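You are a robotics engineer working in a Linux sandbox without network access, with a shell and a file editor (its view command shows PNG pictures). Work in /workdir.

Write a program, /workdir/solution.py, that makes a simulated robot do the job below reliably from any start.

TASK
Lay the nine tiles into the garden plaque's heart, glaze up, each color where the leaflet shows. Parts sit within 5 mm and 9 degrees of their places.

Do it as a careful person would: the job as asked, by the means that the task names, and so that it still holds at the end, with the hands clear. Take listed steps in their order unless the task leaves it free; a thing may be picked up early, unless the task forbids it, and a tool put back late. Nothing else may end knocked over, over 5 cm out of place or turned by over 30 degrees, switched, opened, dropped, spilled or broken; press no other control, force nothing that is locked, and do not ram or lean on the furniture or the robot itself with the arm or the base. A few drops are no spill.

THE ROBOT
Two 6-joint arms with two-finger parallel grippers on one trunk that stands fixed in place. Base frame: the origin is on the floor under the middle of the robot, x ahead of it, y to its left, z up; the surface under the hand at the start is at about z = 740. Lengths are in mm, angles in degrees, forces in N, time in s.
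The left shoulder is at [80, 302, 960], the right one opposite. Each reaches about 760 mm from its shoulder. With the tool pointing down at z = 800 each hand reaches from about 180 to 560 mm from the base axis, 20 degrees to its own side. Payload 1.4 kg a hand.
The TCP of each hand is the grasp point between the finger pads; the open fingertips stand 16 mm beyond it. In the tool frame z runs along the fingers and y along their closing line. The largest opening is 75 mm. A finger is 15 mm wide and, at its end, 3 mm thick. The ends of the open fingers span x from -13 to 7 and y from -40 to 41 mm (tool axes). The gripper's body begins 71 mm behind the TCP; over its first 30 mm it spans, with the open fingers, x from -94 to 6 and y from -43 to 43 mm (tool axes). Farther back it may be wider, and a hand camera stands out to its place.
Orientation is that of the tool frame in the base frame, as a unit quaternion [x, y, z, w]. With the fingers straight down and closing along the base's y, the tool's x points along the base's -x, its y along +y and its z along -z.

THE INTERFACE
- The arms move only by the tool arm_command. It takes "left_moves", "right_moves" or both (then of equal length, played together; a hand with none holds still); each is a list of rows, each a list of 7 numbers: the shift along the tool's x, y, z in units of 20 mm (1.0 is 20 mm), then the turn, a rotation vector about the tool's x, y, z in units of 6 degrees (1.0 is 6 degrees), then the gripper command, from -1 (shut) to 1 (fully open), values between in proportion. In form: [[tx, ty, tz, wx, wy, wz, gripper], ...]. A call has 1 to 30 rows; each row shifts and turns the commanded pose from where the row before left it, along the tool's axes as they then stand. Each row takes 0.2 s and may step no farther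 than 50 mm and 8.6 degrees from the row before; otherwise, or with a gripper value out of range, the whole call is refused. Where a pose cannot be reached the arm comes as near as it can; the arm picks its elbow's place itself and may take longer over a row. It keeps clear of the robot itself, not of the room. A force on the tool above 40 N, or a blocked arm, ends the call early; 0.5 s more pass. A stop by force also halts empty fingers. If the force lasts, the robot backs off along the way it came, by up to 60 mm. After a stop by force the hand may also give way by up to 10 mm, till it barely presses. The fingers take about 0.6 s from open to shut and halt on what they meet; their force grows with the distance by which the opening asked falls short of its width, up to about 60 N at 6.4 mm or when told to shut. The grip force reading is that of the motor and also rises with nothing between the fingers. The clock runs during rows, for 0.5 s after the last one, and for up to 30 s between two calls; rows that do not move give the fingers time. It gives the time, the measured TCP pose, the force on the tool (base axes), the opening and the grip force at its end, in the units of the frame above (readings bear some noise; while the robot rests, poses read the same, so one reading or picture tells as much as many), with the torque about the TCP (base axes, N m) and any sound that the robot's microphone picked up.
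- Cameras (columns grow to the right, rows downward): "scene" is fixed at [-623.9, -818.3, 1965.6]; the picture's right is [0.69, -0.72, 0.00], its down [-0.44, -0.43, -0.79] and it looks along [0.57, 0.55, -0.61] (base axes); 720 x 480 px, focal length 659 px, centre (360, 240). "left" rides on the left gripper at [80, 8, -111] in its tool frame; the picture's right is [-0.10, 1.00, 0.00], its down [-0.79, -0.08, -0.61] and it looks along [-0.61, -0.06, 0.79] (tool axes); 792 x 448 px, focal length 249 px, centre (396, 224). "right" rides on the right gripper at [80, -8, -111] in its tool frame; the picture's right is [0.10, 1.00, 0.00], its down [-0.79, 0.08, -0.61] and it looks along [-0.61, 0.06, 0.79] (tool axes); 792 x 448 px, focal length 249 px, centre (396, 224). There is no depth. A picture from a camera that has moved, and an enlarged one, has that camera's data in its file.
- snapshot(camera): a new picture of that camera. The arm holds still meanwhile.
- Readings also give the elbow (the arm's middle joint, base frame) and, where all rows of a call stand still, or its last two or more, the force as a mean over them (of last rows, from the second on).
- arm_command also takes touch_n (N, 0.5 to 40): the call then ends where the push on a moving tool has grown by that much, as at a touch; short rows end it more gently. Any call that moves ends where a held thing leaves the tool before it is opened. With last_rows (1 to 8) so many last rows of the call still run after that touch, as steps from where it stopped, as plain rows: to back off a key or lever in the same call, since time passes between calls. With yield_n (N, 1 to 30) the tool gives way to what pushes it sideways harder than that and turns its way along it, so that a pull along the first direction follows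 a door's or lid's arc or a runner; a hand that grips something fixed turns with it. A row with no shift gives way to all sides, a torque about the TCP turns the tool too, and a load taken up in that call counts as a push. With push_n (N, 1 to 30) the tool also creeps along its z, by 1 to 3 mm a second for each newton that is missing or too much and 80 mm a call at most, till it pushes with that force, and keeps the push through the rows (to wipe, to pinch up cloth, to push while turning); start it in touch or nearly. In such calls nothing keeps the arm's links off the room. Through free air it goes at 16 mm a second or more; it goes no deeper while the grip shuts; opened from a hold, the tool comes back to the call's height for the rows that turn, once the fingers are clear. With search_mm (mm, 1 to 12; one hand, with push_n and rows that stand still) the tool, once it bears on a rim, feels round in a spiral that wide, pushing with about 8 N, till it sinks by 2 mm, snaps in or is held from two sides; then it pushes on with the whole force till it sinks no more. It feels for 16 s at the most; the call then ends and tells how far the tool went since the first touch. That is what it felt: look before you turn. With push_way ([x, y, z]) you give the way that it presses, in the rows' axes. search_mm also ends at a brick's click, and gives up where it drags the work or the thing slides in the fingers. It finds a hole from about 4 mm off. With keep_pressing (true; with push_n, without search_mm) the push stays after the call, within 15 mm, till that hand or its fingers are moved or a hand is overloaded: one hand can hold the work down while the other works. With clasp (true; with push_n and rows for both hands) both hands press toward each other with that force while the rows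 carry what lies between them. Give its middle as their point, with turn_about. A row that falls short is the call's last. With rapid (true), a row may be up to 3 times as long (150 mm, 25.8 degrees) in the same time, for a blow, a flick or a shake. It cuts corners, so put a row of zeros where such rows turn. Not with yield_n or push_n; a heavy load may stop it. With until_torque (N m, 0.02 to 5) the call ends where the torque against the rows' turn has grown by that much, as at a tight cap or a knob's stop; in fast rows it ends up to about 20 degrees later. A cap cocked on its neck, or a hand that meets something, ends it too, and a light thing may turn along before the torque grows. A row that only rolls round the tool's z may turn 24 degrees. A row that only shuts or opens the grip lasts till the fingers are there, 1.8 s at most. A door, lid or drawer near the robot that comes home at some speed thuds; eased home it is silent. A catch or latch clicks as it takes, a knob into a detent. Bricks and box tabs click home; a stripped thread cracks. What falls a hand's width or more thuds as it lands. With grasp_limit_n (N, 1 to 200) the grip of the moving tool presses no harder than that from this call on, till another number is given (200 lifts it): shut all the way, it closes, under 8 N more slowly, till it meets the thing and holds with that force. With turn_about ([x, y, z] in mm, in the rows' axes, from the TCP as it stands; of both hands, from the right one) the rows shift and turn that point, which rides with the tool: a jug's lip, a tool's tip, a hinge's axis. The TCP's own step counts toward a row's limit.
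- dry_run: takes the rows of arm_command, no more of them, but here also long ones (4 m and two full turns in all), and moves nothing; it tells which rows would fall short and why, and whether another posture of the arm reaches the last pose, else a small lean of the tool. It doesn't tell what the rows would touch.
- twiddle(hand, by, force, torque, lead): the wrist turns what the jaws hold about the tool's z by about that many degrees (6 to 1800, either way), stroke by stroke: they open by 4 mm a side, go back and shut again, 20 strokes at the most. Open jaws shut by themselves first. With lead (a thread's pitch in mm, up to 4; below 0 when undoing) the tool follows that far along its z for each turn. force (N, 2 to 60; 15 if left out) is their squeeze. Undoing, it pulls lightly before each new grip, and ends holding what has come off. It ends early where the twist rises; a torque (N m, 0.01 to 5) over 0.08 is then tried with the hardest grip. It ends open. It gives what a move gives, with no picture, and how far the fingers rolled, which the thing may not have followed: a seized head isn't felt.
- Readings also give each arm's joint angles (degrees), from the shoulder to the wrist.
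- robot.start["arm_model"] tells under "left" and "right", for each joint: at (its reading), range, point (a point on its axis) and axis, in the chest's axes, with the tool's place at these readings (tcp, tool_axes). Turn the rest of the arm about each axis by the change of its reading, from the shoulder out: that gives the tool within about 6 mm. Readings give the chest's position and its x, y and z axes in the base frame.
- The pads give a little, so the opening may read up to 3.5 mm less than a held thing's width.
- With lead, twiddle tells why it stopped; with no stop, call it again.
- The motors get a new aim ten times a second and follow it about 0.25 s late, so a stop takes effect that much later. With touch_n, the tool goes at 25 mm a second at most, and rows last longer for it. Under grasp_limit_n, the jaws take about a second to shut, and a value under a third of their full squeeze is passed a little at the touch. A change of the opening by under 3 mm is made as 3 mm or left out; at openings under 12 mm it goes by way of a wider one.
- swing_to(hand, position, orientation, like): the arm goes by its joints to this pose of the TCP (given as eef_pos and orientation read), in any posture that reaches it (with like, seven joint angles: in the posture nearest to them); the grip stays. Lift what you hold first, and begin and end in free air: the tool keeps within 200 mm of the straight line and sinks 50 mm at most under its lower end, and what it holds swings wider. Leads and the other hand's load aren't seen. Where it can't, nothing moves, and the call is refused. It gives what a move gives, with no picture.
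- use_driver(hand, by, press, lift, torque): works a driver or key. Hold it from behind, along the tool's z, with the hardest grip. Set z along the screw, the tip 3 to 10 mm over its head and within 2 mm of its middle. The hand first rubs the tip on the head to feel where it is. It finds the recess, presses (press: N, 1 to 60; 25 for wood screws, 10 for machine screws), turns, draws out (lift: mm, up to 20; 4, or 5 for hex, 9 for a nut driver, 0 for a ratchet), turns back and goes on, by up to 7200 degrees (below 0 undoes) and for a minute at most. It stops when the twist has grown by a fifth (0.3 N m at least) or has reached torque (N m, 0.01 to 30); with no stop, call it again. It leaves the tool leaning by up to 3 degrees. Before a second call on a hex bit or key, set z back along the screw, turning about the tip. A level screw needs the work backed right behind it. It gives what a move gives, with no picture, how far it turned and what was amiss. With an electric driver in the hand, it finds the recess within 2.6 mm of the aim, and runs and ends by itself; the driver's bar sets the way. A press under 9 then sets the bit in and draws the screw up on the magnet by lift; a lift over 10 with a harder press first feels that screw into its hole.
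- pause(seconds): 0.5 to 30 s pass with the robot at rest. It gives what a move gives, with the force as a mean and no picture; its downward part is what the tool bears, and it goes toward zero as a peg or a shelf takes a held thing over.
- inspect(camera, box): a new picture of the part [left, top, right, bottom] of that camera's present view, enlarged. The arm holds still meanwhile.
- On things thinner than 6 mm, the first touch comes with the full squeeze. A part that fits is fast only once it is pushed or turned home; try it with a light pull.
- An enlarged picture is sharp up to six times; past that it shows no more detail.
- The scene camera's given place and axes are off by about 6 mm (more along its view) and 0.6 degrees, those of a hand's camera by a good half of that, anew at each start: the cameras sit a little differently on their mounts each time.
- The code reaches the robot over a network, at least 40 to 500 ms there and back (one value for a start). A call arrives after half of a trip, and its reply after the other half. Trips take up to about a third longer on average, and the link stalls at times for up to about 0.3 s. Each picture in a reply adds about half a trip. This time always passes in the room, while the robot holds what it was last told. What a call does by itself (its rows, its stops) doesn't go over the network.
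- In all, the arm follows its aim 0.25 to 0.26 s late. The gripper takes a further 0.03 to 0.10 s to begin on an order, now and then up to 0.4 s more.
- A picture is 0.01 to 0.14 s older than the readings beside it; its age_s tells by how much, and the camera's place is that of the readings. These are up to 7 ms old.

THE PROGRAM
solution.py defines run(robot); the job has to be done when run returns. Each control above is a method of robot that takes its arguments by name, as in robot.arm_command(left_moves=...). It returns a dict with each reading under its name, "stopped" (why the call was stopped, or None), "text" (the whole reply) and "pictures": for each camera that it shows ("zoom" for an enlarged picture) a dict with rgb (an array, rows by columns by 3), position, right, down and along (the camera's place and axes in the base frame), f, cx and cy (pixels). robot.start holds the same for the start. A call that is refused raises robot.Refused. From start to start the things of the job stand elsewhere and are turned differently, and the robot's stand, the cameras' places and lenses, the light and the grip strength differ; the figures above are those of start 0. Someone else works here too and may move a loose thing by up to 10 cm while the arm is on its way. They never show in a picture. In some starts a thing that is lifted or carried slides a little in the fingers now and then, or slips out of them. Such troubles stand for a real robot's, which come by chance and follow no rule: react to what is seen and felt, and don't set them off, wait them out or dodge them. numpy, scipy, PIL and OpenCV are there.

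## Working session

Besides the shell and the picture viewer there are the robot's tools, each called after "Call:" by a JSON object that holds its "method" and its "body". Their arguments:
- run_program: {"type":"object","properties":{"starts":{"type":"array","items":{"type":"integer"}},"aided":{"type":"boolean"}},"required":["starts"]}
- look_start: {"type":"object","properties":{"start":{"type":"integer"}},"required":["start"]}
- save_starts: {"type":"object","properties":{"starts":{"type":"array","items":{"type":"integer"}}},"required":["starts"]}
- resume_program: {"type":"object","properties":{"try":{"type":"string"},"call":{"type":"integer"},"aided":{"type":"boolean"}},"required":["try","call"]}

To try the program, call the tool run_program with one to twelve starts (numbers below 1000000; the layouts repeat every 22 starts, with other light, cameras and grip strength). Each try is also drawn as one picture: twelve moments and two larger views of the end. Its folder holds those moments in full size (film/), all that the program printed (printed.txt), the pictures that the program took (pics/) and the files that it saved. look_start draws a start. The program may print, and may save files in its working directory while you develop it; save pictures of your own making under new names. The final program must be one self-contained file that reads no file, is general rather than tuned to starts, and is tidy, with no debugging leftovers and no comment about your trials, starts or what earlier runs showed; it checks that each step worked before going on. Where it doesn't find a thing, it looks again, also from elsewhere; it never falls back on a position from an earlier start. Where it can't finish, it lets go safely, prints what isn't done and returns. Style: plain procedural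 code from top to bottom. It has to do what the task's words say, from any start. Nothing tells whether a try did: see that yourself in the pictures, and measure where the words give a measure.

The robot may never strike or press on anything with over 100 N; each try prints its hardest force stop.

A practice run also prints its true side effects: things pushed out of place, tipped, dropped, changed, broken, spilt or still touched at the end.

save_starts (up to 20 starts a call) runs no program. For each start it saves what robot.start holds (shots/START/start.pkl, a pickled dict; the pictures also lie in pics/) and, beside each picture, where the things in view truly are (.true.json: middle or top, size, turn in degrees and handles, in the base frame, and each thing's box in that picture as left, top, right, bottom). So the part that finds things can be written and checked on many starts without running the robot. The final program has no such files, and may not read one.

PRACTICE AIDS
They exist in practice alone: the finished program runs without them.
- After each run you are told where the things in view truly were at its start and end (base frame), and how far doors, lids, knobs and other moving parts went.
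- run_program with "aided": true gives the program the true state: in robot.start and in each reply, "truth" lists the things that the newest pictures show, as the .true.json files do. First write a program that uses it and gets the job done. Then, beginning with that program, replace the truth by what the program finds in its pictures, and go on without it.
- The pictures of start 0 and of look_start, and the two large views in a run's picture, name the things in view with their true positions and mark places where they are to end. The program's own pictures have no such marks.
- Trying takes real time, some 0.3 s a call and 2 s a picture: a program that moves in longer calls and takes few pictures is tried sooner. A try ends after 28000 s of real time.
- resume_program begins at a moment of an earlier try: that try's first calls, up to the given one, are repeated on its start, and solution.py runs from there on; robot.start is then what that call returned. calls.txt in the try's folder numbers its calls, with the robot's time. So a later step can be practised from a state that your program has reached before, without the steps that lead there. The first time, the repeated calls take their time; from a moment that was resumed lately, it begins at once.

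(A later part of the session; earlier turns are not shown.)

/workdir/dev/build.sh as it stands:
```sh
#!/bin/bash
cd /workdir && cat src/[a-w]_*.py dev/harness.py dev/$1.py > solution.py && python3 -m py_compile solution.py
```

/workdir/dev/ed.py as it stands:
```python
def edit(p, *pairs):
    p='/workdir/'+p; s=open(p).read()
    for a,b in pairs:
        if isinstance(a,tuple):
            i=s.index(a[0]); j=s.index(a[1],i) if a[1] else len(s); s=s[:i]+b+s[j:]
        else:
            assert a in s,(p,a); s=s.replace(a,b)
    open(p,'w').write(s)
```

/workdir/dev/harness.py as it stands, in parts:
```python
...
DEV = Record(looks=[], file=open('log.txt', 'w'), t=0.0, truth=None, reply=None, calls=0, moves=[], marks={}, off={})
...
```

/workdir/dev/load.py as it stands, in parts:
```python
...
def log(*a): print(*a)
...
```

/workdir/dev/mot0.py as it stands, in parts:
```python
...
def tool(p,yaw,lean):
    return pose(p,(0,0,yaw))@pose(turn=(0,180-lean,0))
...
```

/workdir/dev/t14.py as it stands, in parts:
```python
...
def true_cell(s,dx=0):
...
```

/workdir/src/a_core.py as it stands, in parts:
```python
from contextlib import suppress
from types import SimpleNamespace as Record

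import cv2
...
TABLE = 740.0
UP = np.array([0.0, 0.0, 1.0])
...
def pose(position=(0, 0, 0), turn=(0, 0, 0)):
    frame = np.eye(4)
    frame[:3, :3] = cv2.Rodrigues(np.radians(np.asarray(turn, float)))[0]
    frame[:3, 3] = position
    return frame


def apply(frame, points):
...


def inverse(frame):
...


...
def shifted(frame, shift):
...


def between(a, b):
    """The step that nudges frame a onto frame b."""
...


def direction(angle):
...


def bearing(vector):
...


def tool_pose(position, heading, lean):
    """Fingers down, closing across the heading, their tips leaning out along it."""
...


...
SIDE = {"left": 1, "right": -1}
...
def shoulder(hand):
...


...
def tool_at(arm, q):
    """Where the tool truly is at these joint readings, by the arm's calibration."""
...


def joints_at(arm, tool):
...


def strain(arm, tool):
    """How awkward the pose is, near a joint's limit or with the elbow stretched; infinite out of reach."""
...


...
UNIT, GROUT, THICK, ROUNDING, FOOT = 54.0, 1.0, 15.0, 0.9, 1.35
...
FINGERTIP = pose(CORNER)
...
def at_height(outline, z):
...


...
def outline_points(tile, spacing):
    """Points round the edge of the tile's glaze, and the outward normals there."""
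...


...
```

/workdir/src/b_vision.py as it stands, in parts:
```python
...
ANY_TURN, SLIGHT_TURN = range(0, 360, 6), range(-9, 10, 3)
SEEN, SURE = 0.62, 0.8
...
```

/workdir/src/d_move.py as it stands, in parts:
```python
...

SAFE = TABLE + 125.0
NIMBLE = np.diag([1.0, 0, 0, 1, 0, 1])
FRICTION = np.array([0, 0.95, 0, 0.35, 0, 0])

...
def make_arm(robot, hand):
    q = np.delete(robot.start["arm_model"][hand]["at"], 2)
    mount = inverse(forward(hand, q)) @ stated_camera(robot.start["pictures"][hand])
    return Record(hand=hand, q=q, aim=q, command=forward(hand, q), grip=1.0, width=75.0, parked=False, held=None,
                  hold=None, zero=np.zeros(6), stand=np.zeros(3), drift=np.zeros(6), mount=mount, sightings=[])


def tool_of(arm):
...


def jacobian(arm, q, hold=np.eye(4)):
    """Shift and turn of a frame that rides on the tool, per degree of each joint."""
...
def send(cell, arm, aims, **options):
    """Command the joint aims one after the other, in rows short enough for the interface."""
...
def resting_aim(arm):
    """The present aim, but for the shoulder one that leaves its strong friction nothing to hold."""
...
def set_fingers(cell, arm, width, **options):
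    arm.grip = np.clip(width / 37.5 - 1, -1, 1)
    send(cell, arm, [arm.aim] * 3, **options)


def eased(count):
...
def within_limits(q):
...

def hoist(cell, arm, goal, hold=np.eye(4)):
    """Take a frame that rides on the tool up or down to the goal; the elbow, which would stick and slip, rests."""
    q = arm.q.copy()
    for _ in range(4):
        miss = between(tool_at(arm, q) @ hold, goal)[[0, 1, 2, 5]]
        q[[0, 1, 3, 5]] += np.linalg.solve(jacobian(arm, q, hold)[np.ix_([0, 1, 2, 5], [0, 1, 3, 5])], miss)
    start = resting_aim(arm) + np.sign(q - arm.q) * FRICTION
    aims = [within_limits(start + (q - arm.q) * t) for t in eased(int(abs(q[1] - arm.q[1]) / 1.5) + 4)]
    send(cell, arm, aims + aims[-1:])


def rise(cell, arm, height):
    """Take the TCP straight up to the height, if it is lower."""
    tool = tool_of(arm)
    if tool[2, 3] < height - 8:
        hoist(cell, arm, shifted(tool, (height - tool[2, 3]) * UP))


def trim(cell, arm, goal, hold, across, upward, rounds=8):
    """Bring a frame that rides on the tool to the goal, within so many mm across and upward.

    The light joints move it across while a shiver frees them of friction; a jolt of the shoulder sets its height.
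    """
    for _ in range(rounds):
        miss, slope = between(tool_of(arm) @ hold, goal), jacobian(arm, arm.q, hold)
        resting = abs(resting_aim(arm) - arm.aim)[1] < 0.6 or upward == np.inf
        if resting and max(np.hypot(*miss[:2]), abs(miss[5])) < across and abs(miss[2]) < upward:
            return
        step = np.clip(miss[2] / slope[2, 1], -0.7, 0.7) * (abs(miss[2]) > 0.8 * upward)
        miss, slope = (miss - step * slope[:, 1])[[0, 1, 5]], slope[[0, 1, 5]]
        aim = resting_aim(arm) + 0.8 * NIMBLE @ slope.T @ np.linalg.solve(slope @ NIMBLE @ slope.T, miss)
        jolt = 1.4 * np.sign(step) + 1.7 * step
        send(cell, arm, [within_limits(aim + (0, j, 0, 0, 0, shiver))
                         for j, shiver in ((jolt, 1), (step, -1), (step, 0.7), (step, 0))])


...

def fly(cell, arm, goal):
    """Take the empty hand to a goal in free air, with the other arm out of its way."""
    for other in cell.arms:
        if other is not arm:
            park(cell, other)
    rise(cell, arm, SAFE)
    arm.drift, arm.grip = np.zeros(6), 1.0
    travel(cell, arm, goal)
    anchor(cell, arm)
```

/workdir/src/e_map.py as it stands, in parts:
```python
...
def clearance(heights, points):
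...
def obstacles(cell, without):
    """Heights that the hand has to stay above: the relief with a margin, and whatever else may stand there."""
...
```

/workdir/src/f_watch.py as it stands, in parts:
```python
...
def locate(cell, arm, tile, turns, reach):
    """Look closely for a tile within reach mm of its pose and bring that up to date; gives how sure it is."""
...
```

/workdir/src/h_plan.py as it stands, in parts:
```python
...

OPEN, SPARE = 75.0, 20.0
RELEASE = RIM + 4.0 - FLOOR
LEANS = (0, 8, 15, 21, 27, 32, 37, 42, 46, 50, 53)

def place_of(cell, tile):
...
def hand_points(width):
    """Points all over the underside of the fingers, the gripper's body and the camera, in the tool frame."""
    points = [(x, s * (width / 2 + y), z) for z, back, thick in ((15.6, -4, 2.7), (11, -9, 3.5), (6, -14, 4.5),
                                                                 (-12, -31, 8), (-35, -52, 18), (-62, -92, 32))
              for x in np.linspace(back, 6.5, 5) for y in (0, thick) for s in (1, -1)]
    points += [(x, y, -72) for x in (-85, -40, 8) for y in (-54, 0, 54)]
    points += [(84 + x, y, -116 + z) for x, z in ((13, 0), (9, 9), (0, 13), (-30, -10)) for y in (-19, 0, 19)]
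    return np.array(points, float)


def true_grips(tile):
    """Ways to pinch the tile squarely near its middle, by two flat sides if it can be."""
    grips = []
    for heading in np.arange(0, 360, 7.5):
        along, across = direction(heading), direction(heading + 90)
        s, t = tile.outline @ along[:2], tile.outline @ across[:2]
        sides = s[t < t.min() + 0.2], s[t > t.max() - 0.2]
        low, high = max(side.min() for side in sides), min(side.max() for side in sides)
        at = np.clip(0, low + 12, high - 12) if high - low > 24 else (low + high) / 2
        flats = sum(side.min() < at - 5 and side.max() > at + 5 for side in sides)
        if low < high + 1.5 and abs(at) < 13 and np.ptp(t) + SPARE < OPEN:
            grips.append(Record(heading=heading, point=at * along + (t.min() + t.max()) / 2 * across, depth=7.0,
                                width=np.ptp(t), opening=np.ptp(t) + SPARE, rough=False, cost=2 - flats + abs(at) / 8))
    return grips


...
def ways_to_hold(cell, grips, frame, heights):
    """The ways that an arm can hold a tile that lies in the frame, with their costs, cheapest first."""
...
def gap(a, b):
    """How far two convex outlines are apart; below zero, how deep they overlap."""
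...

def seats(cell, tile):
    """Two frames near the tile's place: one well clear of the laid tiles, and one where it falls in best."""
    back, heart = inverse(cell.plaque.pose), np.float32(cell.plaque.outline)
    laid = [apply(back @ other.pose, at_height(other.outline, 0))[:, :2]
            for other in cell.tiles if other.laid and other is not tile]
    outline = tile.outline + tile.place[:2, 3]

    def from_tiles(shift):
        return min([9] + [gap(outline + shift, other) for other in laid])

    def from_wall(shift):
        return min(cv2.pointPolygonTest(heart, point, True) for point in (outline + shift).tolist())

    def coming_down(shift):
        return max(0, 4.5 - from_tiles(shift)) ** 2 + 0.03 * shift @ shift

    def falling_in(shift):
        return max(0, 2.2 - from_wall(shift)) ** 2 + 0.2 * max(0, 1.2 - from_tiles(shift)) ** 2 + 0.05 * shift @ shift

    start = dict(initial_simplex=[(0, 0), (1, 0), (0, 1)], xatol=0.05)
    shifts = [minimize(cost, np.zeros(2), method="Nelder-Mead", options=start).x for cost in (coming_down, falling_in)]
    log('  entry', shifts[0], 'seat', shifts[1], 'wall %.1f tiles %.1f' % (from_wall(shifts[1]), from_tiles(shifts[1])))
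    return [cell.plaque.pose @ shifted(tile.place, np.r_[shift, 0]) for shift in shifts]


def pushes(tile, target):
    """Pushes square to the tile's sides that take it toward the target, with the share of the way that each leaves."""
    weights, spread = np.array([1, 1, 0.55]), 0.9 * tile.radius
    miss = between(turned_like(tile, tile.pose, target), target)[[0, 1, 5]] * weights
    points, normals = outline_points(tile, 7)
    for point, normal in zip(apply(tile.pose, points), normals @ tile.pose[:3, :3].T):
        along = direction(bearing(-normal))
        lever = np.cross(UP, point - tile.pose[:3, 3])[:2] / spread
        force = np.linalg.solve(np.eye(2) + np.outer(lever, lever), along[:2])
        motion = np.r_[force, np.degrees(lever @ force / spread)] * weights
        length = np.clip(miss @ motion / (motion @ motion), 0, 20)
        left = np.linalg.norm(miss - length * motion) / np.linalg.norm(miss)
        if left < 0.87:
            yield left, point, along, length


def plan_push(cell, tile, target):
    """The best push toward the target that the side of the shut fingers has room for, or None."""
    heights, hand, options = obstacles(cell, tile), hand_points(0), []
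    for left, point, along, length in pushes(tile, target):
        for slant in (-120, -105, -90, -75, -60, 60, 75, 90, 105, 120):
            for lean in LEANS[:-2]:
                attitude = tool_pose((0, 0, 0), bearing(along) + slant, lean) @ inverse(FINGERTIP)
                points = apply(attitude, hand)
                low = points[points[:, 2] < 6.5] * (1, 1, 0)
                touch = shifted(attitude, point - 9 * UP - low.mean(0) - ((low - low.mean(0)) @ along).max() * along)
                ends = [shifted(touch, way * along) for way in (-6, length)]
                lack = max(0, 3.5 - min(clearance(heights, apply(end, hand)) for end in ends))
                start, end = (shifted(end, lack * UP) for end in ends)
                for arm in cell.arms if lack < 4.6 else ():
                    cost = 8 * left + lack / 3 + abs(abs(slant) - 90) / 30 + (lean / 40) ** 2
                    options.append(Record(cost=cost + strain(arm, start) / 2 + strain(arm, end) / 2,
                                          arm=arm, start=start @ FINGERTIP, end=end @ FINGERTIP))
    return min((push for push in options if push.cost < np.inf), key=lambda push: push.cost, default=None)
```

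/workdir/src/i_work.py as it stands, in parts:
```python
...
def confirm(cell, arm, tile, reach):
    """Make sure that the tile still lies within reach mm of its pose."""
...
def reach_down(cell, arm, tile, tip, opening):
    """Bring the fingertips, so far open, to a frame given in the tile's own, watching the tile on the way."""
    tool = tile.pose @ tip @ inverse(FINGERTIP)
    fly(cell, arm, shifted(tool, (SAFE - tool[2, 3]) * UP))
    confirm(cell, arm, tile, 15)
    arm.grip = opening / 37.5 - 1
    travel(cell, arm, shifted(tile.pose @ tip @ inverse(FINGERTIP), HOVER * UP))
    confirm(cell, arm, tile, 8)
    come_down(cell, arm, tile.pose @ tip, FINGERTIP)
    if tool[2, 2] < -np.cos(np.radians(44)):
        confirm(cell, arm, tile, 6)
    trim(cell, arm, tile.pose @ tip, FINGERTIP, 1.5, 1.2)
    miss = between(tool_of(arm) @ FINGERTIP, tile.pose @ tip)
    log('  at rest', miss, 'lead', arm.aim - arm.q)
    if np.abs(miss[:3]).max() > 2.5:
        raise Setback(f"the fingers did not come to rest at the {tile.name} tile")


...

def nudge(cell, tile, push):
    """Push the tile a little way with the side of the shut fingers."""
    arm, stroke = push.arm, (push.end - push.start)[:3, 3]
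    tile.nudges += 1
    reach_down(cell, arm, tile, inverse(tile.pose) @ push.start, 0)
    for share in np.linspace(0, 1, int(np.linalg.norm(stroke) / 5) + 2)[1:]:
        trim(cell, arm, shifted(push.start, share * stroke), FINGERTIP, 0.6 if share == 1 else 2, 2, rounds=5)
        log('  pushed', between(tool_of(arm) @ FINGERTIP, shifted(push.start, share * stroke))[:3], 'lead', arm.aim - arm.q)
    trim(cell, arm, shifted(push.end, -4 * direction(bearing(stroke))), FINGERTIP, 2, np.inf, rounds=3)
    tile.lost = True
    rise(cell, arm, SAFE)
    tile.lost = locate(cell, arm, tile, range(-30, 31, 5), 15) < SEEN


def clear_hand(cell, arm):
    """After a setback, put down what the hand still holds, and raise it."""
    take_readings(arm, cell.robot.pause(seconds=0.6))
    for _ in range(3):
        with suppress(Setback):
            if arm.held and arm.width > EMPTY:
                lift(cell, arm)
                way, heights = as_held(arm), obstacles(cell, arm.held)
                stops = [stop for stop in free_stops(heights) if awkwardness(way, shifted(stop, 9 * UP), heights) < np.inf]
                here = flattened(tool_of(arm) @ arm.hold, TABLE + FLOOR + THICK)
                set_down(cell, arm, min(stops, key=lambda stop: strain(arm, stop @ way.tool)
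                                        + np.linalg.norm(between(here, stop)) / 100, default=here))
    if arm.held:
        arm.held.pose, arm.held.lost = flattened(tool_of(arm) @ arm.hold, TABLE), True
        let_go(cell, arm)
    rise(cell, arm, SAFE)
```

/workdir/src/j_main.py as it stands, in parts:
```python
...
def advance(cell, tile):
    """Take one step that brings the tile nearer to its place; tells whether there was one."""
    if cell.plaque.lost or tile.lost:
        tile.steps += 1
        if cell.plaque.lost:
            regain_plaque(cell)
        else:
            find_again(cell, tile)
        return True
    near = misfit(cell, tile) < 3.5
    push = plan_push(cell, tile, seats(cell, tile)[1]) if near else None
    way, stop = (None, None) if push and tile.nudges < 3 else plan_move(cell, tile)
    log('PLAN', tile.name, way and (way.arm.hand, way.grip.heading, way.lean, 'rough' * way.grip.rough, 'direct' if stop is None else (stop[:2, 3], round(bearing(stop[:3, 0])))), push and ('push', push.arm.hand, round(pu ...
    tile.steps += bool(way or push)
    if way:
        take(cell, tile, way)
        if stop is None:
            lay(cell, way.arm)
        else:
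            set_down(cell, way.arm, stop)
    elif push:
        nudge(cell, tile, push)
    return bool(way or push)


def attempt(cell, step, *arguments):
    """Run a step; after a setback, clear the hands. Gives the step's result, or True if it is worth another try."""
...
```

```bash
cd /workdir/dev; python3 - <<'E'
from ed import edit
edit('src/d_move.py',
 ('''NIMBLE = np.diag([1.0, 0, 0, 1, 0, 1])
''',''),
 (('def hoist(cell','def rise('),'''def joint_steps(slope, miss, axes, joints):
    """The turns of these joints alone that undo the miss along these axes."""
    steps = np.zeros(6)
    steps[joints] = np.linalg.solve(slope[np.ix_(axes, joints)], miss[axes])
    return steps


def hoist(cell, arm, goal, hold=np.eye(4)):
    """Take a frame that rides on the tool a short way to the goal; the elbow, which would stick and slip, rests."""
    q = arm.q
    for _ in range(4):
        q = q + joint_steps(jacobian(arm, q, hold), between(tool_at(arm, q) @ hold, goal), [0, 1, 2, 5], [0, 1, 3, 5])
    start = resting_aim(arm) + np.sign(q - arm.q) * FRICTION
    aims = [within_limits(start + (q - arm.q) * t) for t in eased(int(abs(q[1] - arm.q[1]) / 1.5) + 4)]
    send(cell, arm, aims + aims[-1:])


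'''),
 ('''        step = np.clip(miss[2] / slope[2, 1], -0.7, 0.7) * (abs(miss[2]) > 0.8 * upward)
        miss, slope = (miss - step * slope[:, 1])[[0, 1, 5]], slope[[0, 1, 5]]
        aim = resting_aim(arm) + 0.8 * NIMBLE @ slope.T @ np.linalg.solve(slope @ NIMBLE @ slope.T, miss)
''','''        step = joint_steps(slope, miss, [0, 1, 2, 5], [0, 1, 3, 5])[1]
        step = np.clip(0.85 * step, -0.7, 0.7) * (abs(step * slope[2, 1]) > 0.9 * upward)
        aim = resting_aim(arm) + 0.8 * joint_steps(slope, miss - step * slope[:, 1], [0, 1, 5], [0, 3, 5])
'''))
edit('src/h_plan.py',
 (('''    points = [(x, s * (width / 2 + y), z) for z''','''    points += [(x, y, -72)'''),
  '''    behind, backs, thicks = (-15.6, -6, 12, 35, 62), (-4, -14, -31, -52, -92), (2.7, 4.5, 8, 18, 32)
    points = [(x, s * (width / 2 + y), -z) for z in np.r_[np.arange(-15.6, 20, 2.4), 27, 35, 48, 62]
              for x in np.linspace(np.interp(z, behind, backs), 6.5, 4)
              for y in (0, np.interp(z, behind, thicks)) for s in (1, -1)]
'''),
 (('def seats(','def pushes('),'''def wall_gap(cell, tile, frame):
    """How far the tile, in this frame, keeps from the wall of the heart."""
    outline = apply(inverse(cell.plaque.pose) @ frame, at_height(tile.outline, -THICK / 2))[:, :2]
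    return min(cv2.pointPolygonTest(np.float32(cell.plaque.outline), point, True) for point in outline.tolist())


def seats(cell, tile):
    """Two frames near the tile's place: one well clear of the laid tiles, and one where it falls in best."""
    laid = [apply(other.pose, at_height(other.outline, 0))[:, :2]
            for other in cell.tiles if other.laid and other is not tile]

    def moved(shift):
        return shifted(place_of(cell, tile), np.r_[shift, 0])

    def from_tiles(shift):
        return min([9] + [gap(apply(moved(shift), at_height(tile.outline, 0))[:, :2], other) for other in laid])

    def coming_down(shift):
        return max(0, 4.5 - from_tiles(shift)) ** 2 + 0.03 * shift @ shift

    def falling_in(shift):
        return (max(0, 2.2 - wall_gap(cell, tile, moved(shift))) ** 2 + 0.2 * max(0, 1.2 - from_tiles(shift)) ** 2
                + 0.05 * shift @ shift)

    start = dict(initial_simplex=[(0, 0), (1, 0), (0, 1)], xatol=0.05)
    shifts = [minimize(cost, np.zeros(2), method="Nelder-Mead", options=start).x for cost in (coming_down, falling_in)]
    log('  entry', shifts[0], 'seat', shifts[1], 'wall %.1f tiles %.1f' % (wall_gap(cell, tile, moved(shifts[1])), from_tiles(shifts[1])))
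    return [moved(shift) for shift in shifts]


'''),
 (('def plan_push(',None),'''def touching(attitude, point, along, depth):
    """The tool so turned, placed for the shut fingers to meet this point of a glaze's edge and reach so far below it."""
    points = apply(attitude, SHUT)
    bottom = points[:, 2].min()
    low = points[points[:, 2] < bottom + depth - 1.5]
    front = low[low @ along > (low @ along).max() - 1.5]
    contact = front.mean(0) + ((front - front.mean(0)) @ along).max() * along
    return shifted(attitude, point - (*contact[:2], bottom + depth))


def plan_push(cell, tile, target):
    """The best push toward the target that the side of the shut fingers has room for, or None."""
    heights, options = obstacles(cell, tile), []
    for left, point, along, length in pushes(tile, target):
        for slant in (-120, -105, -90, -75, -60, 60, 75, 90, 105, 120):
            for lean in LEANS[:-2]:
                touch = touching(tool_pose((0, 0, 0), bearing(along) + slant, lean), point, along, 9)
                ends = [shifted(touch, way * along) for way in (-6, length)]
                lack = max(0, 3.5 - min(clearance(heights, apply(end, SHUT)) for end in ends))
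                start, end = (shifted(end, lack * UP) for end in ends)
                for arm in cell.arms if lack < 4.6 else ():
                    cost = 8 * left + lack / 3 + abs(abs(slant) - 90) / 30 + (lean / 40) ** 2
                    options.append(Record(cost=cost + strain(arm, start) / 2 + strain(arm, end) / 2,
                                          arm=arm, start=start @ FINGERTIP, end=end @ FINGERTIP))
    return min((push for push in options if push.cost < np.inf), key=lambda push: push.cost, default=None)


def plan_pull(cell, tile):
    """The best stroke that draws a far tile toward an arm, with the shut fingers hooked behind it, or None."""
    heights, middle, options = obstacles(cell, tile), tile.pose[:3, 3], []
    points, normals = outline_points(tile, 6)
    for arm in cell.arms:
        azimuth = bearing(middle - shoulder(arm.hand))
        for point, normal in zip(apply(tile.pose, points), normals @ tile.pose[:3, :3].T):
            aslant = (bearing(normal) - azimuth + 180) % 360 - 180
            along = -direction(bearing(normal) - np.clip(aslant, -15, 15))
            lever = abs(np.cross(point - middle, along)[2]) / tile.radius
            free = [length for length in range(20, 61, 10) if all(
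                clearance(heights, apply(shifted(tile.pose, way * along), points)) > THICK / 2 for way in (15, length))]
            if abs(aslant) > 85 or lever > 0.7 or not free:
                continue
            gain = -max(free) * along @ direction(azimuth) * (1 - lever)
            for lean, roll in product(range(30, 64, 3), range(-90, 91, 30)):
                touch = touching(tool_pose((0, 0, 0), azimuth, lean) @ pose(turn=(0, 0, roll)), point, -normal, 9)
                start, end = shifted(touch, -3 * along), shifted(touch, max(free) * along)
                if min(clearance(heights, apply(tool, SHUT)) for tool in (start, touch, end)) > 3:
                    options.append(Record(cost=strain(arm, start) / 2 + (lean / 35) ** 2 + abs(roll) / 90 - gain / 8, lean=lean, roll=roll, aslant=aslant, lever=lever, gain=gain,
                                          arm=arm, start=start @ FINGERTIP, end=end @ FINGERTIP))
    return min((pull for pull in options if pull.cost < np.inf), key=lambda pull: pull.cost, default=None)
'''),
 ('''def true_grips(tile):''','''SHUT = hand_points(0)


def true_grips(tile):'''))
edit('src/a_core.py',('from contextlib import suppress\n','from contextlib import suppress\nfrom itertools import product\n'))
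E
cat > t37.py <<'E'
exec(open('t14.py').read().split("if __name__")[0])
for s in (0,2,3,6,9,11,13,16,17):
  for dx in (0,20):
    cell=true_cell(s,dx)
    for t in cell.tiles:
        if t.pose is None: continue
        d=min(np.hypot(*(t.pose[:3,3]-shoulder(a.hand)-a.stand)[:2]) for a in cell.arms)
        if d>600+dx:
            t0=time.time();p=plan_pull(cell,t);t1=time.time()-t0
            takes=ways_to_hold(cell,true_grips(t),t.pose,obstacles(cell,t))
            print(s,dx,t.name,'d %d'%d,'take',takes and '%.1f l%d'%(takes[0][0],takes[0][1].lean),p and 'pull %s c %.1f lean %d roll %d asl %d lev %.2f gain %d q3 %d'%(p.arm.hand,p.cost,p.lean,p.roll,p.aslant,p.lever,p.gain,joints_at(p.arm,p.start@inverse(FINGERTIP))[2]),'%.1fs'%t1,flush=True)
E
python3 t37.py
```

```text
0 0 green d 643 take [] pull left c -4.1 lean 51 roll 0 asl -13 lev 0.14 gain 51 q3 53 1.4s
0 20 green d 663 take [] pull left c -3.2 lean 48 roll -90 asl -13 lev 0.14 gain 51 q3 52 1.1s
2 0 green d 641 take 8.6 l50 pull left c -1.1 lean 48 roll 0 asl -76 lev 0.17 gain 23 q3 57 0.9s
2 20 green d 660 take [] pull left c -0.5 lean 51 roll -30 asl -76 lev 0.17 gain 23 q3 57 1.0s
3 0 white d 703 take [] pull right c 0.9 lean 57 roll 60 asl 64 lev 0.04 gain 37 q3 34 2.5s
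3 0 yellow d 701 take [] pull left c -0.5 lean 54 roll -90 asl -24 lev 0.08 gain 54 q3 31 1.3s
3 20 white d 723 take [] None 2.8s
3 20 yellow d 720 take [] None 1.0s
6 0 yellow d 651 take 4.0 l46 pull left c -3.0 lean 51 roll 0 asl 54 lev 0.08 gain 42 q3 55 0.7s
6 0 orange d 623 take 4.2 l42 pull left c -4.0 lean 48 roll 0 asl 50 lev 0.02 gain 47 q3 59 1.5s
6 20 yellow d 671 take 4.8 l50 pull left c -2.3 lean 54 roll 60 asl 54 lev 0.08 gain 42 q3 57 0.9s
6 20 orange d 642 take 4.8 l50 pull left c -3.6 lean 51 roll 0 asl 50 lev 0.02 gain 47 q3 54 2.1s
9 0 white d 638 take 2.4 l46 pull right c -4.9 lean 51 roll 0 asl 0 lev 0.01 gain 59 q3 51 2.0s
9 0 purple d 653 take 4.8 l50 pull right c -4.2 lean 45 roll 90 asl 16 lev 0.06 gain 56 q3 55 1.1s
9 20 white d 658 take 2.8 l50 pull right c -4.0 lean 48 roll 90 asl 0 lev 0.01 gain 59 q3 48 1.3s
9 20 purple d 673 take 5.8 l50 pull right c -3.5 lean 51 roll 90 asl 16 lev 0.06 gain 56 q3 51 0.9s
11 0 white d 639 take 2.4 l46 pull right c -4.4 lean 45 roll 90 asl 2 lev 0.04 gain 57 q3 55 1.4s
11 20 white d 658 take 2.8 l50 pull right c -3.8 lean 48 roll -90 asl 2 lev 0.04 gain 57 q3 48 1.8s
13 0 green d 681 take 5.4 l50 pull left c -2.0 lean 54 roll 60 asl 52 lev 0.04 gain 45 q3 47 1.2s
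13 20 green d 700 take [] pull left c 0.7 lean 54 roll 90 asl 52 lev 0.04 gain 45 q3 30 1.3s
16 0 green d 639 take [] pull left c -4.2 lean 51 roll 0 asl -16 lev 0.14 gain 51 q3 55 1.5s
16 20 green d 658 take [] pull left c -3.4 lean 48 roll -90 asl -16 lev 0.14 gain 51 q3 54 0.9s
17 0 green d 659 take [] pull left c -3.7 lean 48 roll 90 asl 41 lev 0.01 gain 52 q3 58 0.7s
17 0 pink d 668 take [] pull left c -3.2 lean 51 roll 90 asl 9 lev 0.08 gain 55 q3 47 1.6s
17 20 green d 678 take [] pull left c -3.0 lean 51 roll 90 asl 41 lev 0.01 gain 52 q3 49 0.8s
17 20 pink d 688 take [] pull left c -1.2 lean 54 roll 90 asl 9 lev 0.08 gain 55 q3 34 2.0s
```

```bash
cd /workdir/dev; python3 - <<'E'
from ed import edit
edit('src/d_move.py',
 ('def fly(cell, arm, goal):','def fly(cell, arm, goal, opening=OPEN):'),
 ('arm.drift, arm.grip = np.zeros(6), 1.0','arm.drift, arm.grip = np.zeros(6), 2 * opening / OPEN - 1'),
 ('np.clip(width / 37.5 - 1, -1, 1)','min(1, 2 * width / OPEN - 1)'),
 ('grip=1.0, width=75.0,','grip=1.0, width=OPEN,'),
 ('SAFE = TABLE + 125.0\n','SAFE = TABLE + 125.0\nOPEN = 75.0\n'))
edit('src/h_plan.py',('OPEN, SPARE = 75.0, 20.0','SPARE = 20.0'),
 ('''                    options.append(Record(cost=cost + strain(arm, start) / 2 + strain(arm, end) / 2,
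                                          arm=arm, start=start @ FINGERTIP, end=end @ FINGERTIP))
''','''                    options.append(Record(cost=cost + strain(arm, start) / 2 + strain(arm, end) / 2, arm=arm,
                                          tip=inverse(tile.pose) @ start @ FINGERTIP, stroke=(end - start)[:3, 3]))
'''),
 ('''                                          arm=arm, start=start @ FINGERTIP, end=end @ FINGERTIP))
    return min((pull''','''                                          arm=arm, tip=inverse(tile.pose) @ start @ FINGERTIP, stroke=(end - start)[:3, 3]))
    return min((pull'''),
 ('product(range(30, 64, 3), range(-90, 91, 30))','product(PULL_LEANS, PULL_ROLLS)'),
 ('LEANS = (0,','PULL_LEANS, PULL_ROLLS = range(30, 64, 3), range(-90, 91, 30)\nLEANS = (0,'))
edit('src/i_work.py',
 ('''    fly(cell, arm, shifted(tool, (SAFE - tool[2, 3]) * UP))
    confirm(cell, arm, tile, 15)
    arm.grip = opening / 37.5 - 1
''','''    fly(cell, arm, shifted(tool, (SAFE - tool[2, 3]) * UP), opening)
    confirm(cell, arm, tile, 15)
'''),
 (('def nudge(','def clear_hand'),'''def nudge(cell, tile, push):
    """Push the tile a little way with the side of the shut fingers."""
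    arm = push.arm
    tile.nudges += 1
    reach_down(cell, arm, tile, push.tip, 0)
    for share in np.linspace(0, 1, int(np.linalg.norm(push.stroke) / 5) + 2)[1:]:
        goal = shifted(tile.pose @ push.tip, share * push.stroke)
        trim(cell, arm, goal, FINGERTIP, 0.6 if share == 1 else 2, 2, rounds=5)
        log('  pushed', between(tool_of(arm) @ FINGERTIP, goal)[:3], 'lead', arm.aim - arm.q)
    trim(cell, arm, shifted(goal, -4 * direction(bearing(push.stroke))), FINGERTIP, 2, np.inf, rounds=3)
    tile.lost = True
    rise(cell, arm, SAFE)
    tile.lost = locate(cell, arm, tile, range(-30, 31, 5), 15) < SEEN


def draw_nearer(cell, tile, pull):
    """Hook the shut fingers behind a far tile and draw it over the table toward the arm."""
    arm = pull.arm
    reach_down(cell, arm, tile, pull.tip, 0)
    for share in np.linspace(0, 1, int(np.linalg.norm(pull.stroke) / 15) + 2)[1:]:
        goal = shifted(tile.pose @ pull.tip, share * pull.stroke)
        hoist(cell, arm, goal, FINGERTIP)
        log('  pulled', between(tool_of(arm) @ FINGERTIP, goal)[:3], 'lead', arm.aim - arm.q, DEV.reply[arm.hand + '_ft_force'])
        trim(cell, arm, goal, FINGERTIP, 8, 2.5, rounds=2)
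    tile.pose, tile.lost = shifted(tile.pose, 0.7 * pull.stroke), True
    rise(cell, arm, SAFE)
    tile.lost = locate(cell, arm, tile, ANY_TURN, 35) < SURE


'''))
edit('src/j_main.py',("(push.end - push.start)[:2, 3], 'z %.1f' % push.start[2, 3], 'lean %.0f' % np.degrees(np.arccos(-push.start[2, 2])))","push.stroke[:2], 'z %.1f' % (tile.pose @ push.tip)[2, 3], 'lean %.0f' % np.degrees(np.arccos(-push.tip[2, 2])))"))
E
cat > x15.py <<'E'
def lay_mosaic(cell):
    global PULL_LEANS, PULL_ROLLS
    dist = lambda t: min(np.hypot(*(t.pose[:3, 3] - shoulder(h))[:2]) for h in SIDE) if t.pose is not None else 999
    for tile in sorted(cell.tiles, key=lambda t: -dist(t))[:4]:
        attempt(cell, find_again, tile)
    variants = [(range(30, 64, 3), range(-90, 91, 30)), (range(30, 64, 3), range(-90, 91, 30)), ((57, 54), (90, -90)), ((60, 57), (60, -60)), ((51, 48, 45), (0,)), ((48, 45), (90, -90))]
    for PULL_LEANS, PULL_ROLLS in variants:
        for tile in sorted(cell.tiles, key=lambda t: -dist(t))[:3]:
            if tile.lost: attempt(cell, find_again, tile)
            pull = plan_pull(cell, tile)
            if pull is None:
                log('NOPULL', tile.name, round(dist(tile))); continue
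            log('PULL', tile.name, 'd %d' % dist(tile), 'c %.1f lean %d roll %d asl %d lev %.2f gain %d' % (pull.cost, pull.lean, pull.roll, pull.aslant, pull.lever, pull.gain), pull.stroke)
            p0, d0 = tile.pose, dist(tile)
            attempt(cell, draw_nearer, tile, pull)
            if tile.lost: attempt(cell, find_again, tile)
            log('RESULT', between(p0, tile.pose)[[0, 1, 5]], 'gain %d' % (d0 - dist(tile)))
            break
E
./build.sh x15
```

```text
(no output)
```

Call:
{"method": "run_program", "body": {"starts": [0,3,17,13]}}

```text
start 0: the program ran to its end; ended at 619 s after 288 calls; force stops 0; side effects: none; picture: runs/028_start0/film.png
truly, at the start (base frame, mm): teal mosaic tile middle [350.0, 309.0, 747.0], turned -9.0 degrees; orange mosaic tile middle [445.0, 375.0, 747.0], turned -142.0 degrees; green mosaic tile middle [685.0, 405.0, 747.0], turned 87.0 degrees; yellow mosaic tile middle [604.0, 328.0, 747.0], turned -25.0 degrees; pink mosaic tile middle [412.0, 541.0, 747.0], turned -139.0 degrees; blue mosaic tile middle [339.0, -201.0, 747.0], turned -73.0 degrees; red mosaic tile middle [482.0, -195.0, 747.0], turned -89.0 degrees; purple mosaic tile middle [502.0, -126.0, 747.0], turned 70.0 degrees; white mosaic tile middle [602.0, -191.0, 747.0], turned -65.0 degrees; green candle jar middle [465.0, -515.0, 771.0], turned -90.0 degrees; purple candle jar middle [515.0, -430.0, 771.0], turned -90.0 degrees; blue candle jar middle [560.0, -515.0, 771.0], turned -90.0 degrees; garden plaque middle [515.0, 100.0, 749.0], turned -90.0 degrees; wick bar middle [575.0, -600.0, 748.0], turned 2.0 degrees; wick bar middle [580.0, -648.0, 748.0], turned -1.0 degrees
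truly, at the end (base frame, mm): teal mosaic tile middle [350.0, 309.0, 747.0], turned -9.0 degrees; orange mosaic tile middle [445.0, 375.0, 747.0], turned -142.0 degrees; green mosaic tile middle [549.0, 372.0, 747.0], turned 113.0 degrees; yellow mosaic tile middle [554.0, 348.0, 747.0], turned -23.0 degrees; pink mosaic tile middle [412.0, 541.0, 747.0], turned -139.0 degrees; blue mosaic tile middle [339.0, -201.0, 747.0], turned -73.0 degrees; red mosaic tile middle [482.0, -195.0, 747.0], turned -89.0 degrees; purple mosaic tile middle [502.0, -126.0, 747.0], turned 70.0 degrees; white mosaic tile middle [535.0, -177.0, 747.0], turned -64.0 degrees; green candle jar middle [465.0, -515.0, 771.0], turned -90.0 degrees; purple candle jar middle [515.0, -430.0, 771.0], turned -90.0 degrees; blue candle jar middle [560.0, -515.0, 771.0], turned -90.0 degrees; wick bar middle [575.0, -600.0, 748.0], turned 2.0 degrees; wick bar middle [580.0, -648.0, 748.0], turned -1.0 degrees; wick bar middle [575.0, -696.0, 748.0], turned 1.0 degrees; wick bar middle [580.0, -744.0, 748.0], turned -2.0 degrees
Not done: these tiles are not in their places: green, blue, teal, white, red, pink, purple, yellow, orange.

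start 3: the program ran to its end; ended at 570 s after 246 calls; force stops 0; side effects: none; picture: runs/028_start3/film.png
truly, at the start (base frame, mm): teal mosaic tile middle [562.0, 161.0, 747.0], turned 89.0 degrees; orange mosaic tile middle [560.0, 329.0, 747.0], turned 66.0 degrees; green mosaic tile middle [321.0, 184.0, 747.0], turned -86.0 degrees; yellow mosaic tile middle [752.0, 206.0, 747.0], turned -123.0 degrees; pink mosaic tile middle [455.0, 347.0, 747.0], turned -41.0 degrees; blue mosaic tile middle [337.0, -144.0, 747.0], turned 107.0 degrees; red mosaic tile middle [545.0, -374.0, 747.0], turned 2.0 degrees; purple mosaic tile middle [512.0, -268.0, 747.0], turned 89.0 degrees; white mosaic tile middle [760.0, -371.0, 747.0], turned 59.0 degrees; green candle jar middle [515.0, -665.0, 771.0], turned -90.0 degrees; purple candle jar middle [565.0, -580.0, 771.0], turned -90.0 degrees
truly, at the end (base frame, mm): teal mosaic tile middle [562.0, 161.0, 747.0], turned 89.0 degrees; orange mosaic tile middle [560.0, 329.0, 747.0], turned 66.0 degrees; green mosaic tile middle [321.0, 184.0, 747.0], turned -86.0 degrees; yellow mosaic tile middle [752.0, 206.0, 747.0], turned -123.0 degrees; pink mosaic tile middle [455.0, 347.0, 747.0], turned -41.0 degrees; blue mosaic tile middle [337.0, -144.0, 747.0], turned 107.0 degrees; red mosaic tile middle [545.0, -374.0, 747.0], turned 2.0 degrees; purple mosaic tile middle [512.0, -268.0, 747.0], turned 89.0 degrees; white mosaic tile middle [527.0, -448.0, 747.0], turned 73.0 degrees; purple candle jar middle [565.0, -580.0, 771.0], turned -90.0 degrees; green candle jar middle [515.0, -665.0, 771.0], turned -90.0 degrees; wick bar middle [625.0, -750.0, 748.0], turned 2.0 degrees
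Not done: these tiles are not in their places: green, blue, teal, white, red, pink, purple, yellow, orange.

start 17: the program ran to its end; ended at 561 s after 238 calls; force stops 0; side effects: none; picture: runs/028_start17/film.png
truly, at the start (base frame, mm): teal mosaic tile middle [563.0, 151.0, 747.0], turned 37.0 degrees; orange mosaic tile middle [403.0, 151.0, 747.0], turned 44.0 degrees; green mosaic tile middle [721.0, 204.0, 747.0], turned -102.0 degrees; yellow mosaic tile middle [443.0, 241.0, 747.0], turned -91.0 degrees; pink mosaic tile middle [724.0, 319.0, 747.0], turned 101.0 degrees; blue mosaic tile middle [374.0, -276.0, 747.0], turned -71.0 degrees; red mosaic tile middle [530.0, -335.0, 747.0], turned 61.0 degrees; purple mosaic tile middle [573.0, -227.0, 747.0], turned -146.0 degrees; white mosaic tile middle [353.0, -390.0, 747.0], turned 59.0 degrees; garden plaque middle [515.0, -50.0, 749.0], turned -90.0 degrees
truly, at the end (base frame, mm): teal mosaic tile middle [563.0, 151.0, 747.0], turned 37.0 degrees; orange mosaic tile middle [403.0, 151.0, 747.0], turned 44.0 degrees; green mosaic tile middle [618.0, 181.0, 747.0], turned -81.0 degrees; pink mosaic tile middle [623.0, 308.0, 747.0], turned 120.0 degrees; blue mosaic tile middle [374.0, -276.0, 747.0], turned -71.0 degrees; red mosaic tile middle [530.0, -335.0, 747.0], turned 61.0 degrees; purple mosaic tile middle [573.0, -227.0, 747.0], turned -146.0 degrees; white mosaic tile middle [353.0, -390.0, 747.0], turned 59.0 degrees; purple candle jar middle [515.0, -580.0, 771.0], turned -90.0 degrees; green candle jar middle [465.0, -665.0, 771.0], turned -90.0 degrees; blue candle jar middle [560.0, -665.0, 771.0], turned -90.0 degrees; wick bar middle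 [575.0, -750.0, 748.0], turned 2.0 degrees
Not done: these tiles are not in their places: green, blue, teal, white, red, pink, purple, yellow, orange.

start 13: the program ran to its end; ended at 571 s after 254 calls; force stops 0; side effects: none; picture: runs/028_start13/film.png
truly, at the start (base frame, mm): teal mosaic tile middle [543.0, 89.0, 747.0], turned -5.0 degrees; orange mosaic tile middle [275.0, 102.0, 747.0], turned 13.0 degrees; green mosaic tile middle [720.0, 125.0, 747.0], turned 129.0 degrees; yellow mosaic tile middle [593.0, 206.0, 747.0], turned -105.0 degrees; pink mosaic tile middle [278.0, 228.0, 747.0], turned 57.0 degrees; blue mosaic tile middle [301.0, -305.0, 747.0], turned -76.0 degrees; red mosaic tile middle [529.0, -369.0, 747.0], turned -71.0 degrees; purple mosaic tile middle [621.0, -309.0, 747.0], turned -155.0 degrees; white mosaic tile middle [563.0, -490.0, 747.0], turned -20.0 degrees; garden plaque middle [515.0, -100.0, 749.0], turned -90.0 degrees
truly, at the end (base frame, mm): teal mosaic tile middle [543.0, 89.0, 747.0], turned -5.0 degrees; orange mosaic tile middle [275.0, 102.0, 747.0], turned 13.0 degrees; green mosaic tile middle [613.0, 98.0, 747.0], turned 158.0 degrees; yellow mosaic tile middle [615.0, 261.0, 747.0], turned -109.0 degrees; pink mosaic tile middle [278.0, 228.0, 747.0], turned 57.0 degrees; blue mosaic tile middle [301.0, -305.0, 747.0], turned -76.0 degrees; red mosaic tile middle [529.0, -369.0, 747.0], turned -71.0 degrees; purple mosaic tile middle [571.0, -324.0, 747.0], turned -131.0 degrees; white mosaic tile middle [563.0, -490.0, 747.0], turned -20.0 degrees; purple candle jar middle [515.0, -630.0, 771.0], turned -90.0 degrees; green candle jar middle [465.0, -715.0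, 771.0], turned -90.0 degrees; blue candle jar middle [560.0, -715.0, 771.0], turned -90.0 degrees
Not done: these tiles are not in their places: green, blue, teal, white, red, pink, purple, yellow, orange.
```

```bash
cd /workdir/dev; for s in 0 3 17 13; do echo == $s; grep -E "PULL|RESULT|SETBACK|CREEP|Error" ../runs/028_start$s/log.txt | sed 's/  */ /g; s/\[ /[/g' | cut -c1-130; done
```

```text
== 0
 101.7 CREEP [-0.29 1.53 0.2 ]
 110.8 CREEP [-0.38 1.33 -0.2 ]
 118.7 CREEP [0.33 1.73 1.7 ]
 127.2 CREEP [-0.13 1.19 -0.14]
 136.7 CREEP [-0.44 1.32 -0.04]
 145.9 CREEP [-0.32 1.29 0.01]
 153.5 CREEP [-0.38 1.41 -0.17]
 161.1 CREEP [-0.15 1.27 -0.18]
 165.6 CREEP [-0.15 1.36 -0.05]
 172.4 CREEP [-0.34 1.49 -0.09]
 223.1 CREEP [0.07 1.33 -0.03]
 223.1 CREEP [0.07 1.43 -0.03]
 228.4 CREEP [-0.13 1.24 -0. ]
 228.4 CREEP [-0.23 1.44 -0. ]
 228.4 PULL green d 658 c -3.4 lean 51 roll 0 asl -13 lev 0.15 gain 51 [-62.08 -10.72 0. ]
 284.4 RESULT [-54.77 -3.6 -3.04] gain 54
 284.4 PULL green d 603 c -5.0 lean 42 roll 0 asl -17 lev 0.14 gain 51 [-62.4 -8.66 0. ]
 325.6 RESULT [-63.16 -17.49 29.63] gain 65
 325.6 PULL yellow d 565 c -2.6 lean 54 roll 90 asl -40 lev 0.11 gain 48 [-58.09 24.38 0. ]
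 369.1 RESULT [-49.33 22.21 4.1 ] gain 47
 369.1 PULL white d 561 c -4.1 lean 57 roll 60 asl 13 lev 0.01 gain 59 [-61.88 -11.82 0. ]
 389.8 CREEP [-0.02 1.21 -0.2 ]
 393.1 CREEP [-0.05 1.42 -0.08]
 426.4 CREEP [-0.2 1.23 0.33]
 426.4 RESULT [-47.73 -9.97 3.55] gain 48
 426.4 PULL green d 538 c -0.7 lean 45 roll 0 asl 12 lev 0.07 gain 18 [-22.67 -3.88 0. ]
 529.9 CREEP [-0.34 1.3 0.04]
 537.4 CREEP [-0.34 1.14 0.02]
 541.7 CREEP [-0.36 1.3 -0.12]
 548.6 CREEP [-0.42 1.4 0.04]
 567.0 RESULT [-21.86 -8.56 -0.27] gain 22
 567.0 NOPULL yellow 518
 567.0 NOPULL green 515
 567.0 PULL white d 512 c 0.7 lean 45 roll 90 asl -72 lev 0.04 gain 15 [-22.39 24.24 0. ]
 584.1 CREEP [-0.12 1.27 -0.13]
 587.4 CREEP [-0.19 1.33 0.26]
 608.3 CREEP [-0.35 1.22 0.12]
 608.3 RESULT [-18.04 25.93 -1.92] gain 12
== 3
 254.3 NOPULL yellow 717
 254.3 PULL white d 693 c -0.5 lean 57 roll 60 asl 65 lev 0.04 gain 36 [-47.42 -41.48 0. ]
 304.6 RESULT [-39.98 -43.77 7.89] gain 30
 304.6 NOPULL yellow 717
 304.6 PULL white d 662 c -3.9 lean 51 roll -90 asl -12 lev 0.00 gain 59 [-61.29 14.59 0. ]
 366.6 RESULT [-48.76 14.05 -7.69] gain 50
 366.6 NOPULL yellow 717
 366.6 PULL white d 611 c -0.3 lean 54 roll 90 asl 69 lev 0.15 gain 29 [-47.27 -41.64 0. ]
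 418.6 CREEP [0.26 0.26 0.93]
 418.6 RESULT [-32.06 -31.11 0.81] gain 22
 418.6 NOPULL yellow 717
 418.6 PULL white d 588 c -2.7 lean 57 roll 60 asl -15 lev 0.04 gain 48 [-50.46 16.22 0. ]
 459.9 RESULT [-37.87 11.45 0.65] gain 39
 459.9 NOPULL yellow 717
 459.9 PULL white d 549 c -2.0 lean 45 roll 0 asl 74 lev 0.04 gain 29 [-46.2 -42.83 0. ]
 506.6 RESULT [-28.17 -43.33 13.7 ] gain 12
 506.6 NOPULL yellow 717
 506.6 PULL white d 537 c -4.4 lean 45 roll 90 asl 3 lev 0.06 gain 56 [-58.36 23.74 0. ]
 557.2 RESULT [-51.24 26.6 -0.66] gain 57
== 17
 126.7 CREEP [0.86 1.26 1.45]
 134.5 CREEP [0.7 1.22 2.2 ]
 144.4 CREEP [0.74 0.8 1.61]
 153.5 CREEP [0.84 0.74 1.56]
 163.4 CREEP [0.71 1.09 1.51]
 172.9 CREEP [0.81 1.06 1.76]
 180.5 CREEP [0.82 0.97 1.7 ]
 188.5 CREEP [0.74 0.92 1.48]
 193.5 CREEP [0.87 1.07 1.49]
 200.9 CREEP [0.78 1.01 1.78]
 254.9 CREEP [0.98 0.88 1.46]
 254.9 CREEP [0.98 0.98 1.46]
 270.2 PULL pink d 665 c -3.3 lean 51 roll 90 asl 9 lev 0.08 gain 55 [-62.98 -1.73 0. ]
 316.8 RESULT [-54.75 -2.49 10.35] gain 54
 316.8 PULL green d 653 c -4.2 lean 51 roll 0 asl 41 lev 0.01 gain 53 [-60.05 -19.05 0. ]
 369.6 RESULT [-55.09 -22.24 7.13] gain 50
 369.6 PULL pink d 611 c -3.6 lean 54 roll 90 asl 19 lev 0.06 gain 56 [-62.6 -7.1 0. ]
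 419.2 RESULT [-48.28 -5.89 8.69] gain 48
 419.2 PULL green d 602 c -0.9 lean 60 roll 60 asl 51 lev 0.01 gain 39 [-48.14 -22.17 0. ]
 472.0 RESULT [1.03 1.91 1.1 ] gain 0
 472.0 PULL green d 603 c -3.3 lean 45 roll 0 asl 52 lev 0.01 gain 39 [-47.71 -23.09 0. ]
 512.6 RESULT [-33.84 -31.37 23.93] gain 25
 512.6 PULL green d 577 c -0.1 lean 45 roll 90 asl -54 lev 0.04 gain 22 [-18.81 27.11 0. ]
 549.9 RESULT [-10.98 26.54 -9.66] gain 17
== 13
 107.5 CREEP [1.34 0.88 0.81]
 114.6 CREEP [1.34 1.32 0.76]
 122.4 CREEP [1.48 0.99 0.81]
 131.2 CREEP [1.14 0.95 0.71]
 141.6 CREEP [1.16 0.95 0.96]
 150.9 CREEP [1.32 1.18 0.57]
 158.4 CREEP [1.2 1.1 0.84]
 166.1 CREEP [1.2 0.99 0.42]
 170.7 CREEP [1.13 1.18 0.86]
 177.8 CREEP [1. 1.05 0.68]
 227.6 CREEP [1.24 1.11 0.86]
 227.6 CREEP [1.24 1.11 0.86]
 256.5 CREEP [1.2 1.22 0.69]
 256.5 CREEP [1.3 1.22 0.69]
 256.5 PULL green d 673 c -2.3 lean 54 roll 60 asl 53 lev 0.04 gain 45 [-57.36 -26.05 0. ]
 317.3 RESULT [-50.76 -26.73 -0.18] gain 41
 317.3 PULL green d 631 c -3.5 lean 48 roll 0 asl 56 lev 0.04 gain 43 [-57.45 -25.86 0. ]
 372.4 RESULT [-31.6 -36.15 30.75] gain 17
 372.4 PULL green d 613 c 2.3 lean 57 roll 90 asl -43 lev 0.28 gain 31 [-34.06 40.61 0. ]
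 409.9 SETBACK the fingers did not come to rest at the green tile
 415.9 RESULT [-1.06 0.85 1.19] gain 1
 415.9 PULL green d 612 c -2.2 lean 57 roll -60 asl -42 lev 0.01 gain 43 [-34.9 39.89 0. ]
 464.8 RESULT [-23.82 35.3 -2.13] gain 34
 464.8 NOPULL green 578
 464.8 PULL purple d 559 c -5.1 lean 45 roll 0 asl 25 lev 0.08 gain 54 [-61.95 -11.43 0. ]
 484.9 CREEP [1.01 1.07 0.63]
 488.1 CREEP [1.24 1.12 0.51]
 517.5 CREEP [1.15 1.05 0.58]
 517.5 RESULT [-52.74 -17.32 23.61] gain 52
 517.5 PULL green d 578 c 1.1 lean 48 roll 90 asl 31 lev 0.04 gain 36 [-25.25 -34.81 0. ]
 529.4 CREEP [1.31 1.07 0.67]
 532.9 CREEP [1.29 0.99 1.09]
 551.8 SETBACK the fingers did not come to rest at the green tile
 557.7 RESULT [-1.97 0.1 -0.53] gain 1
```

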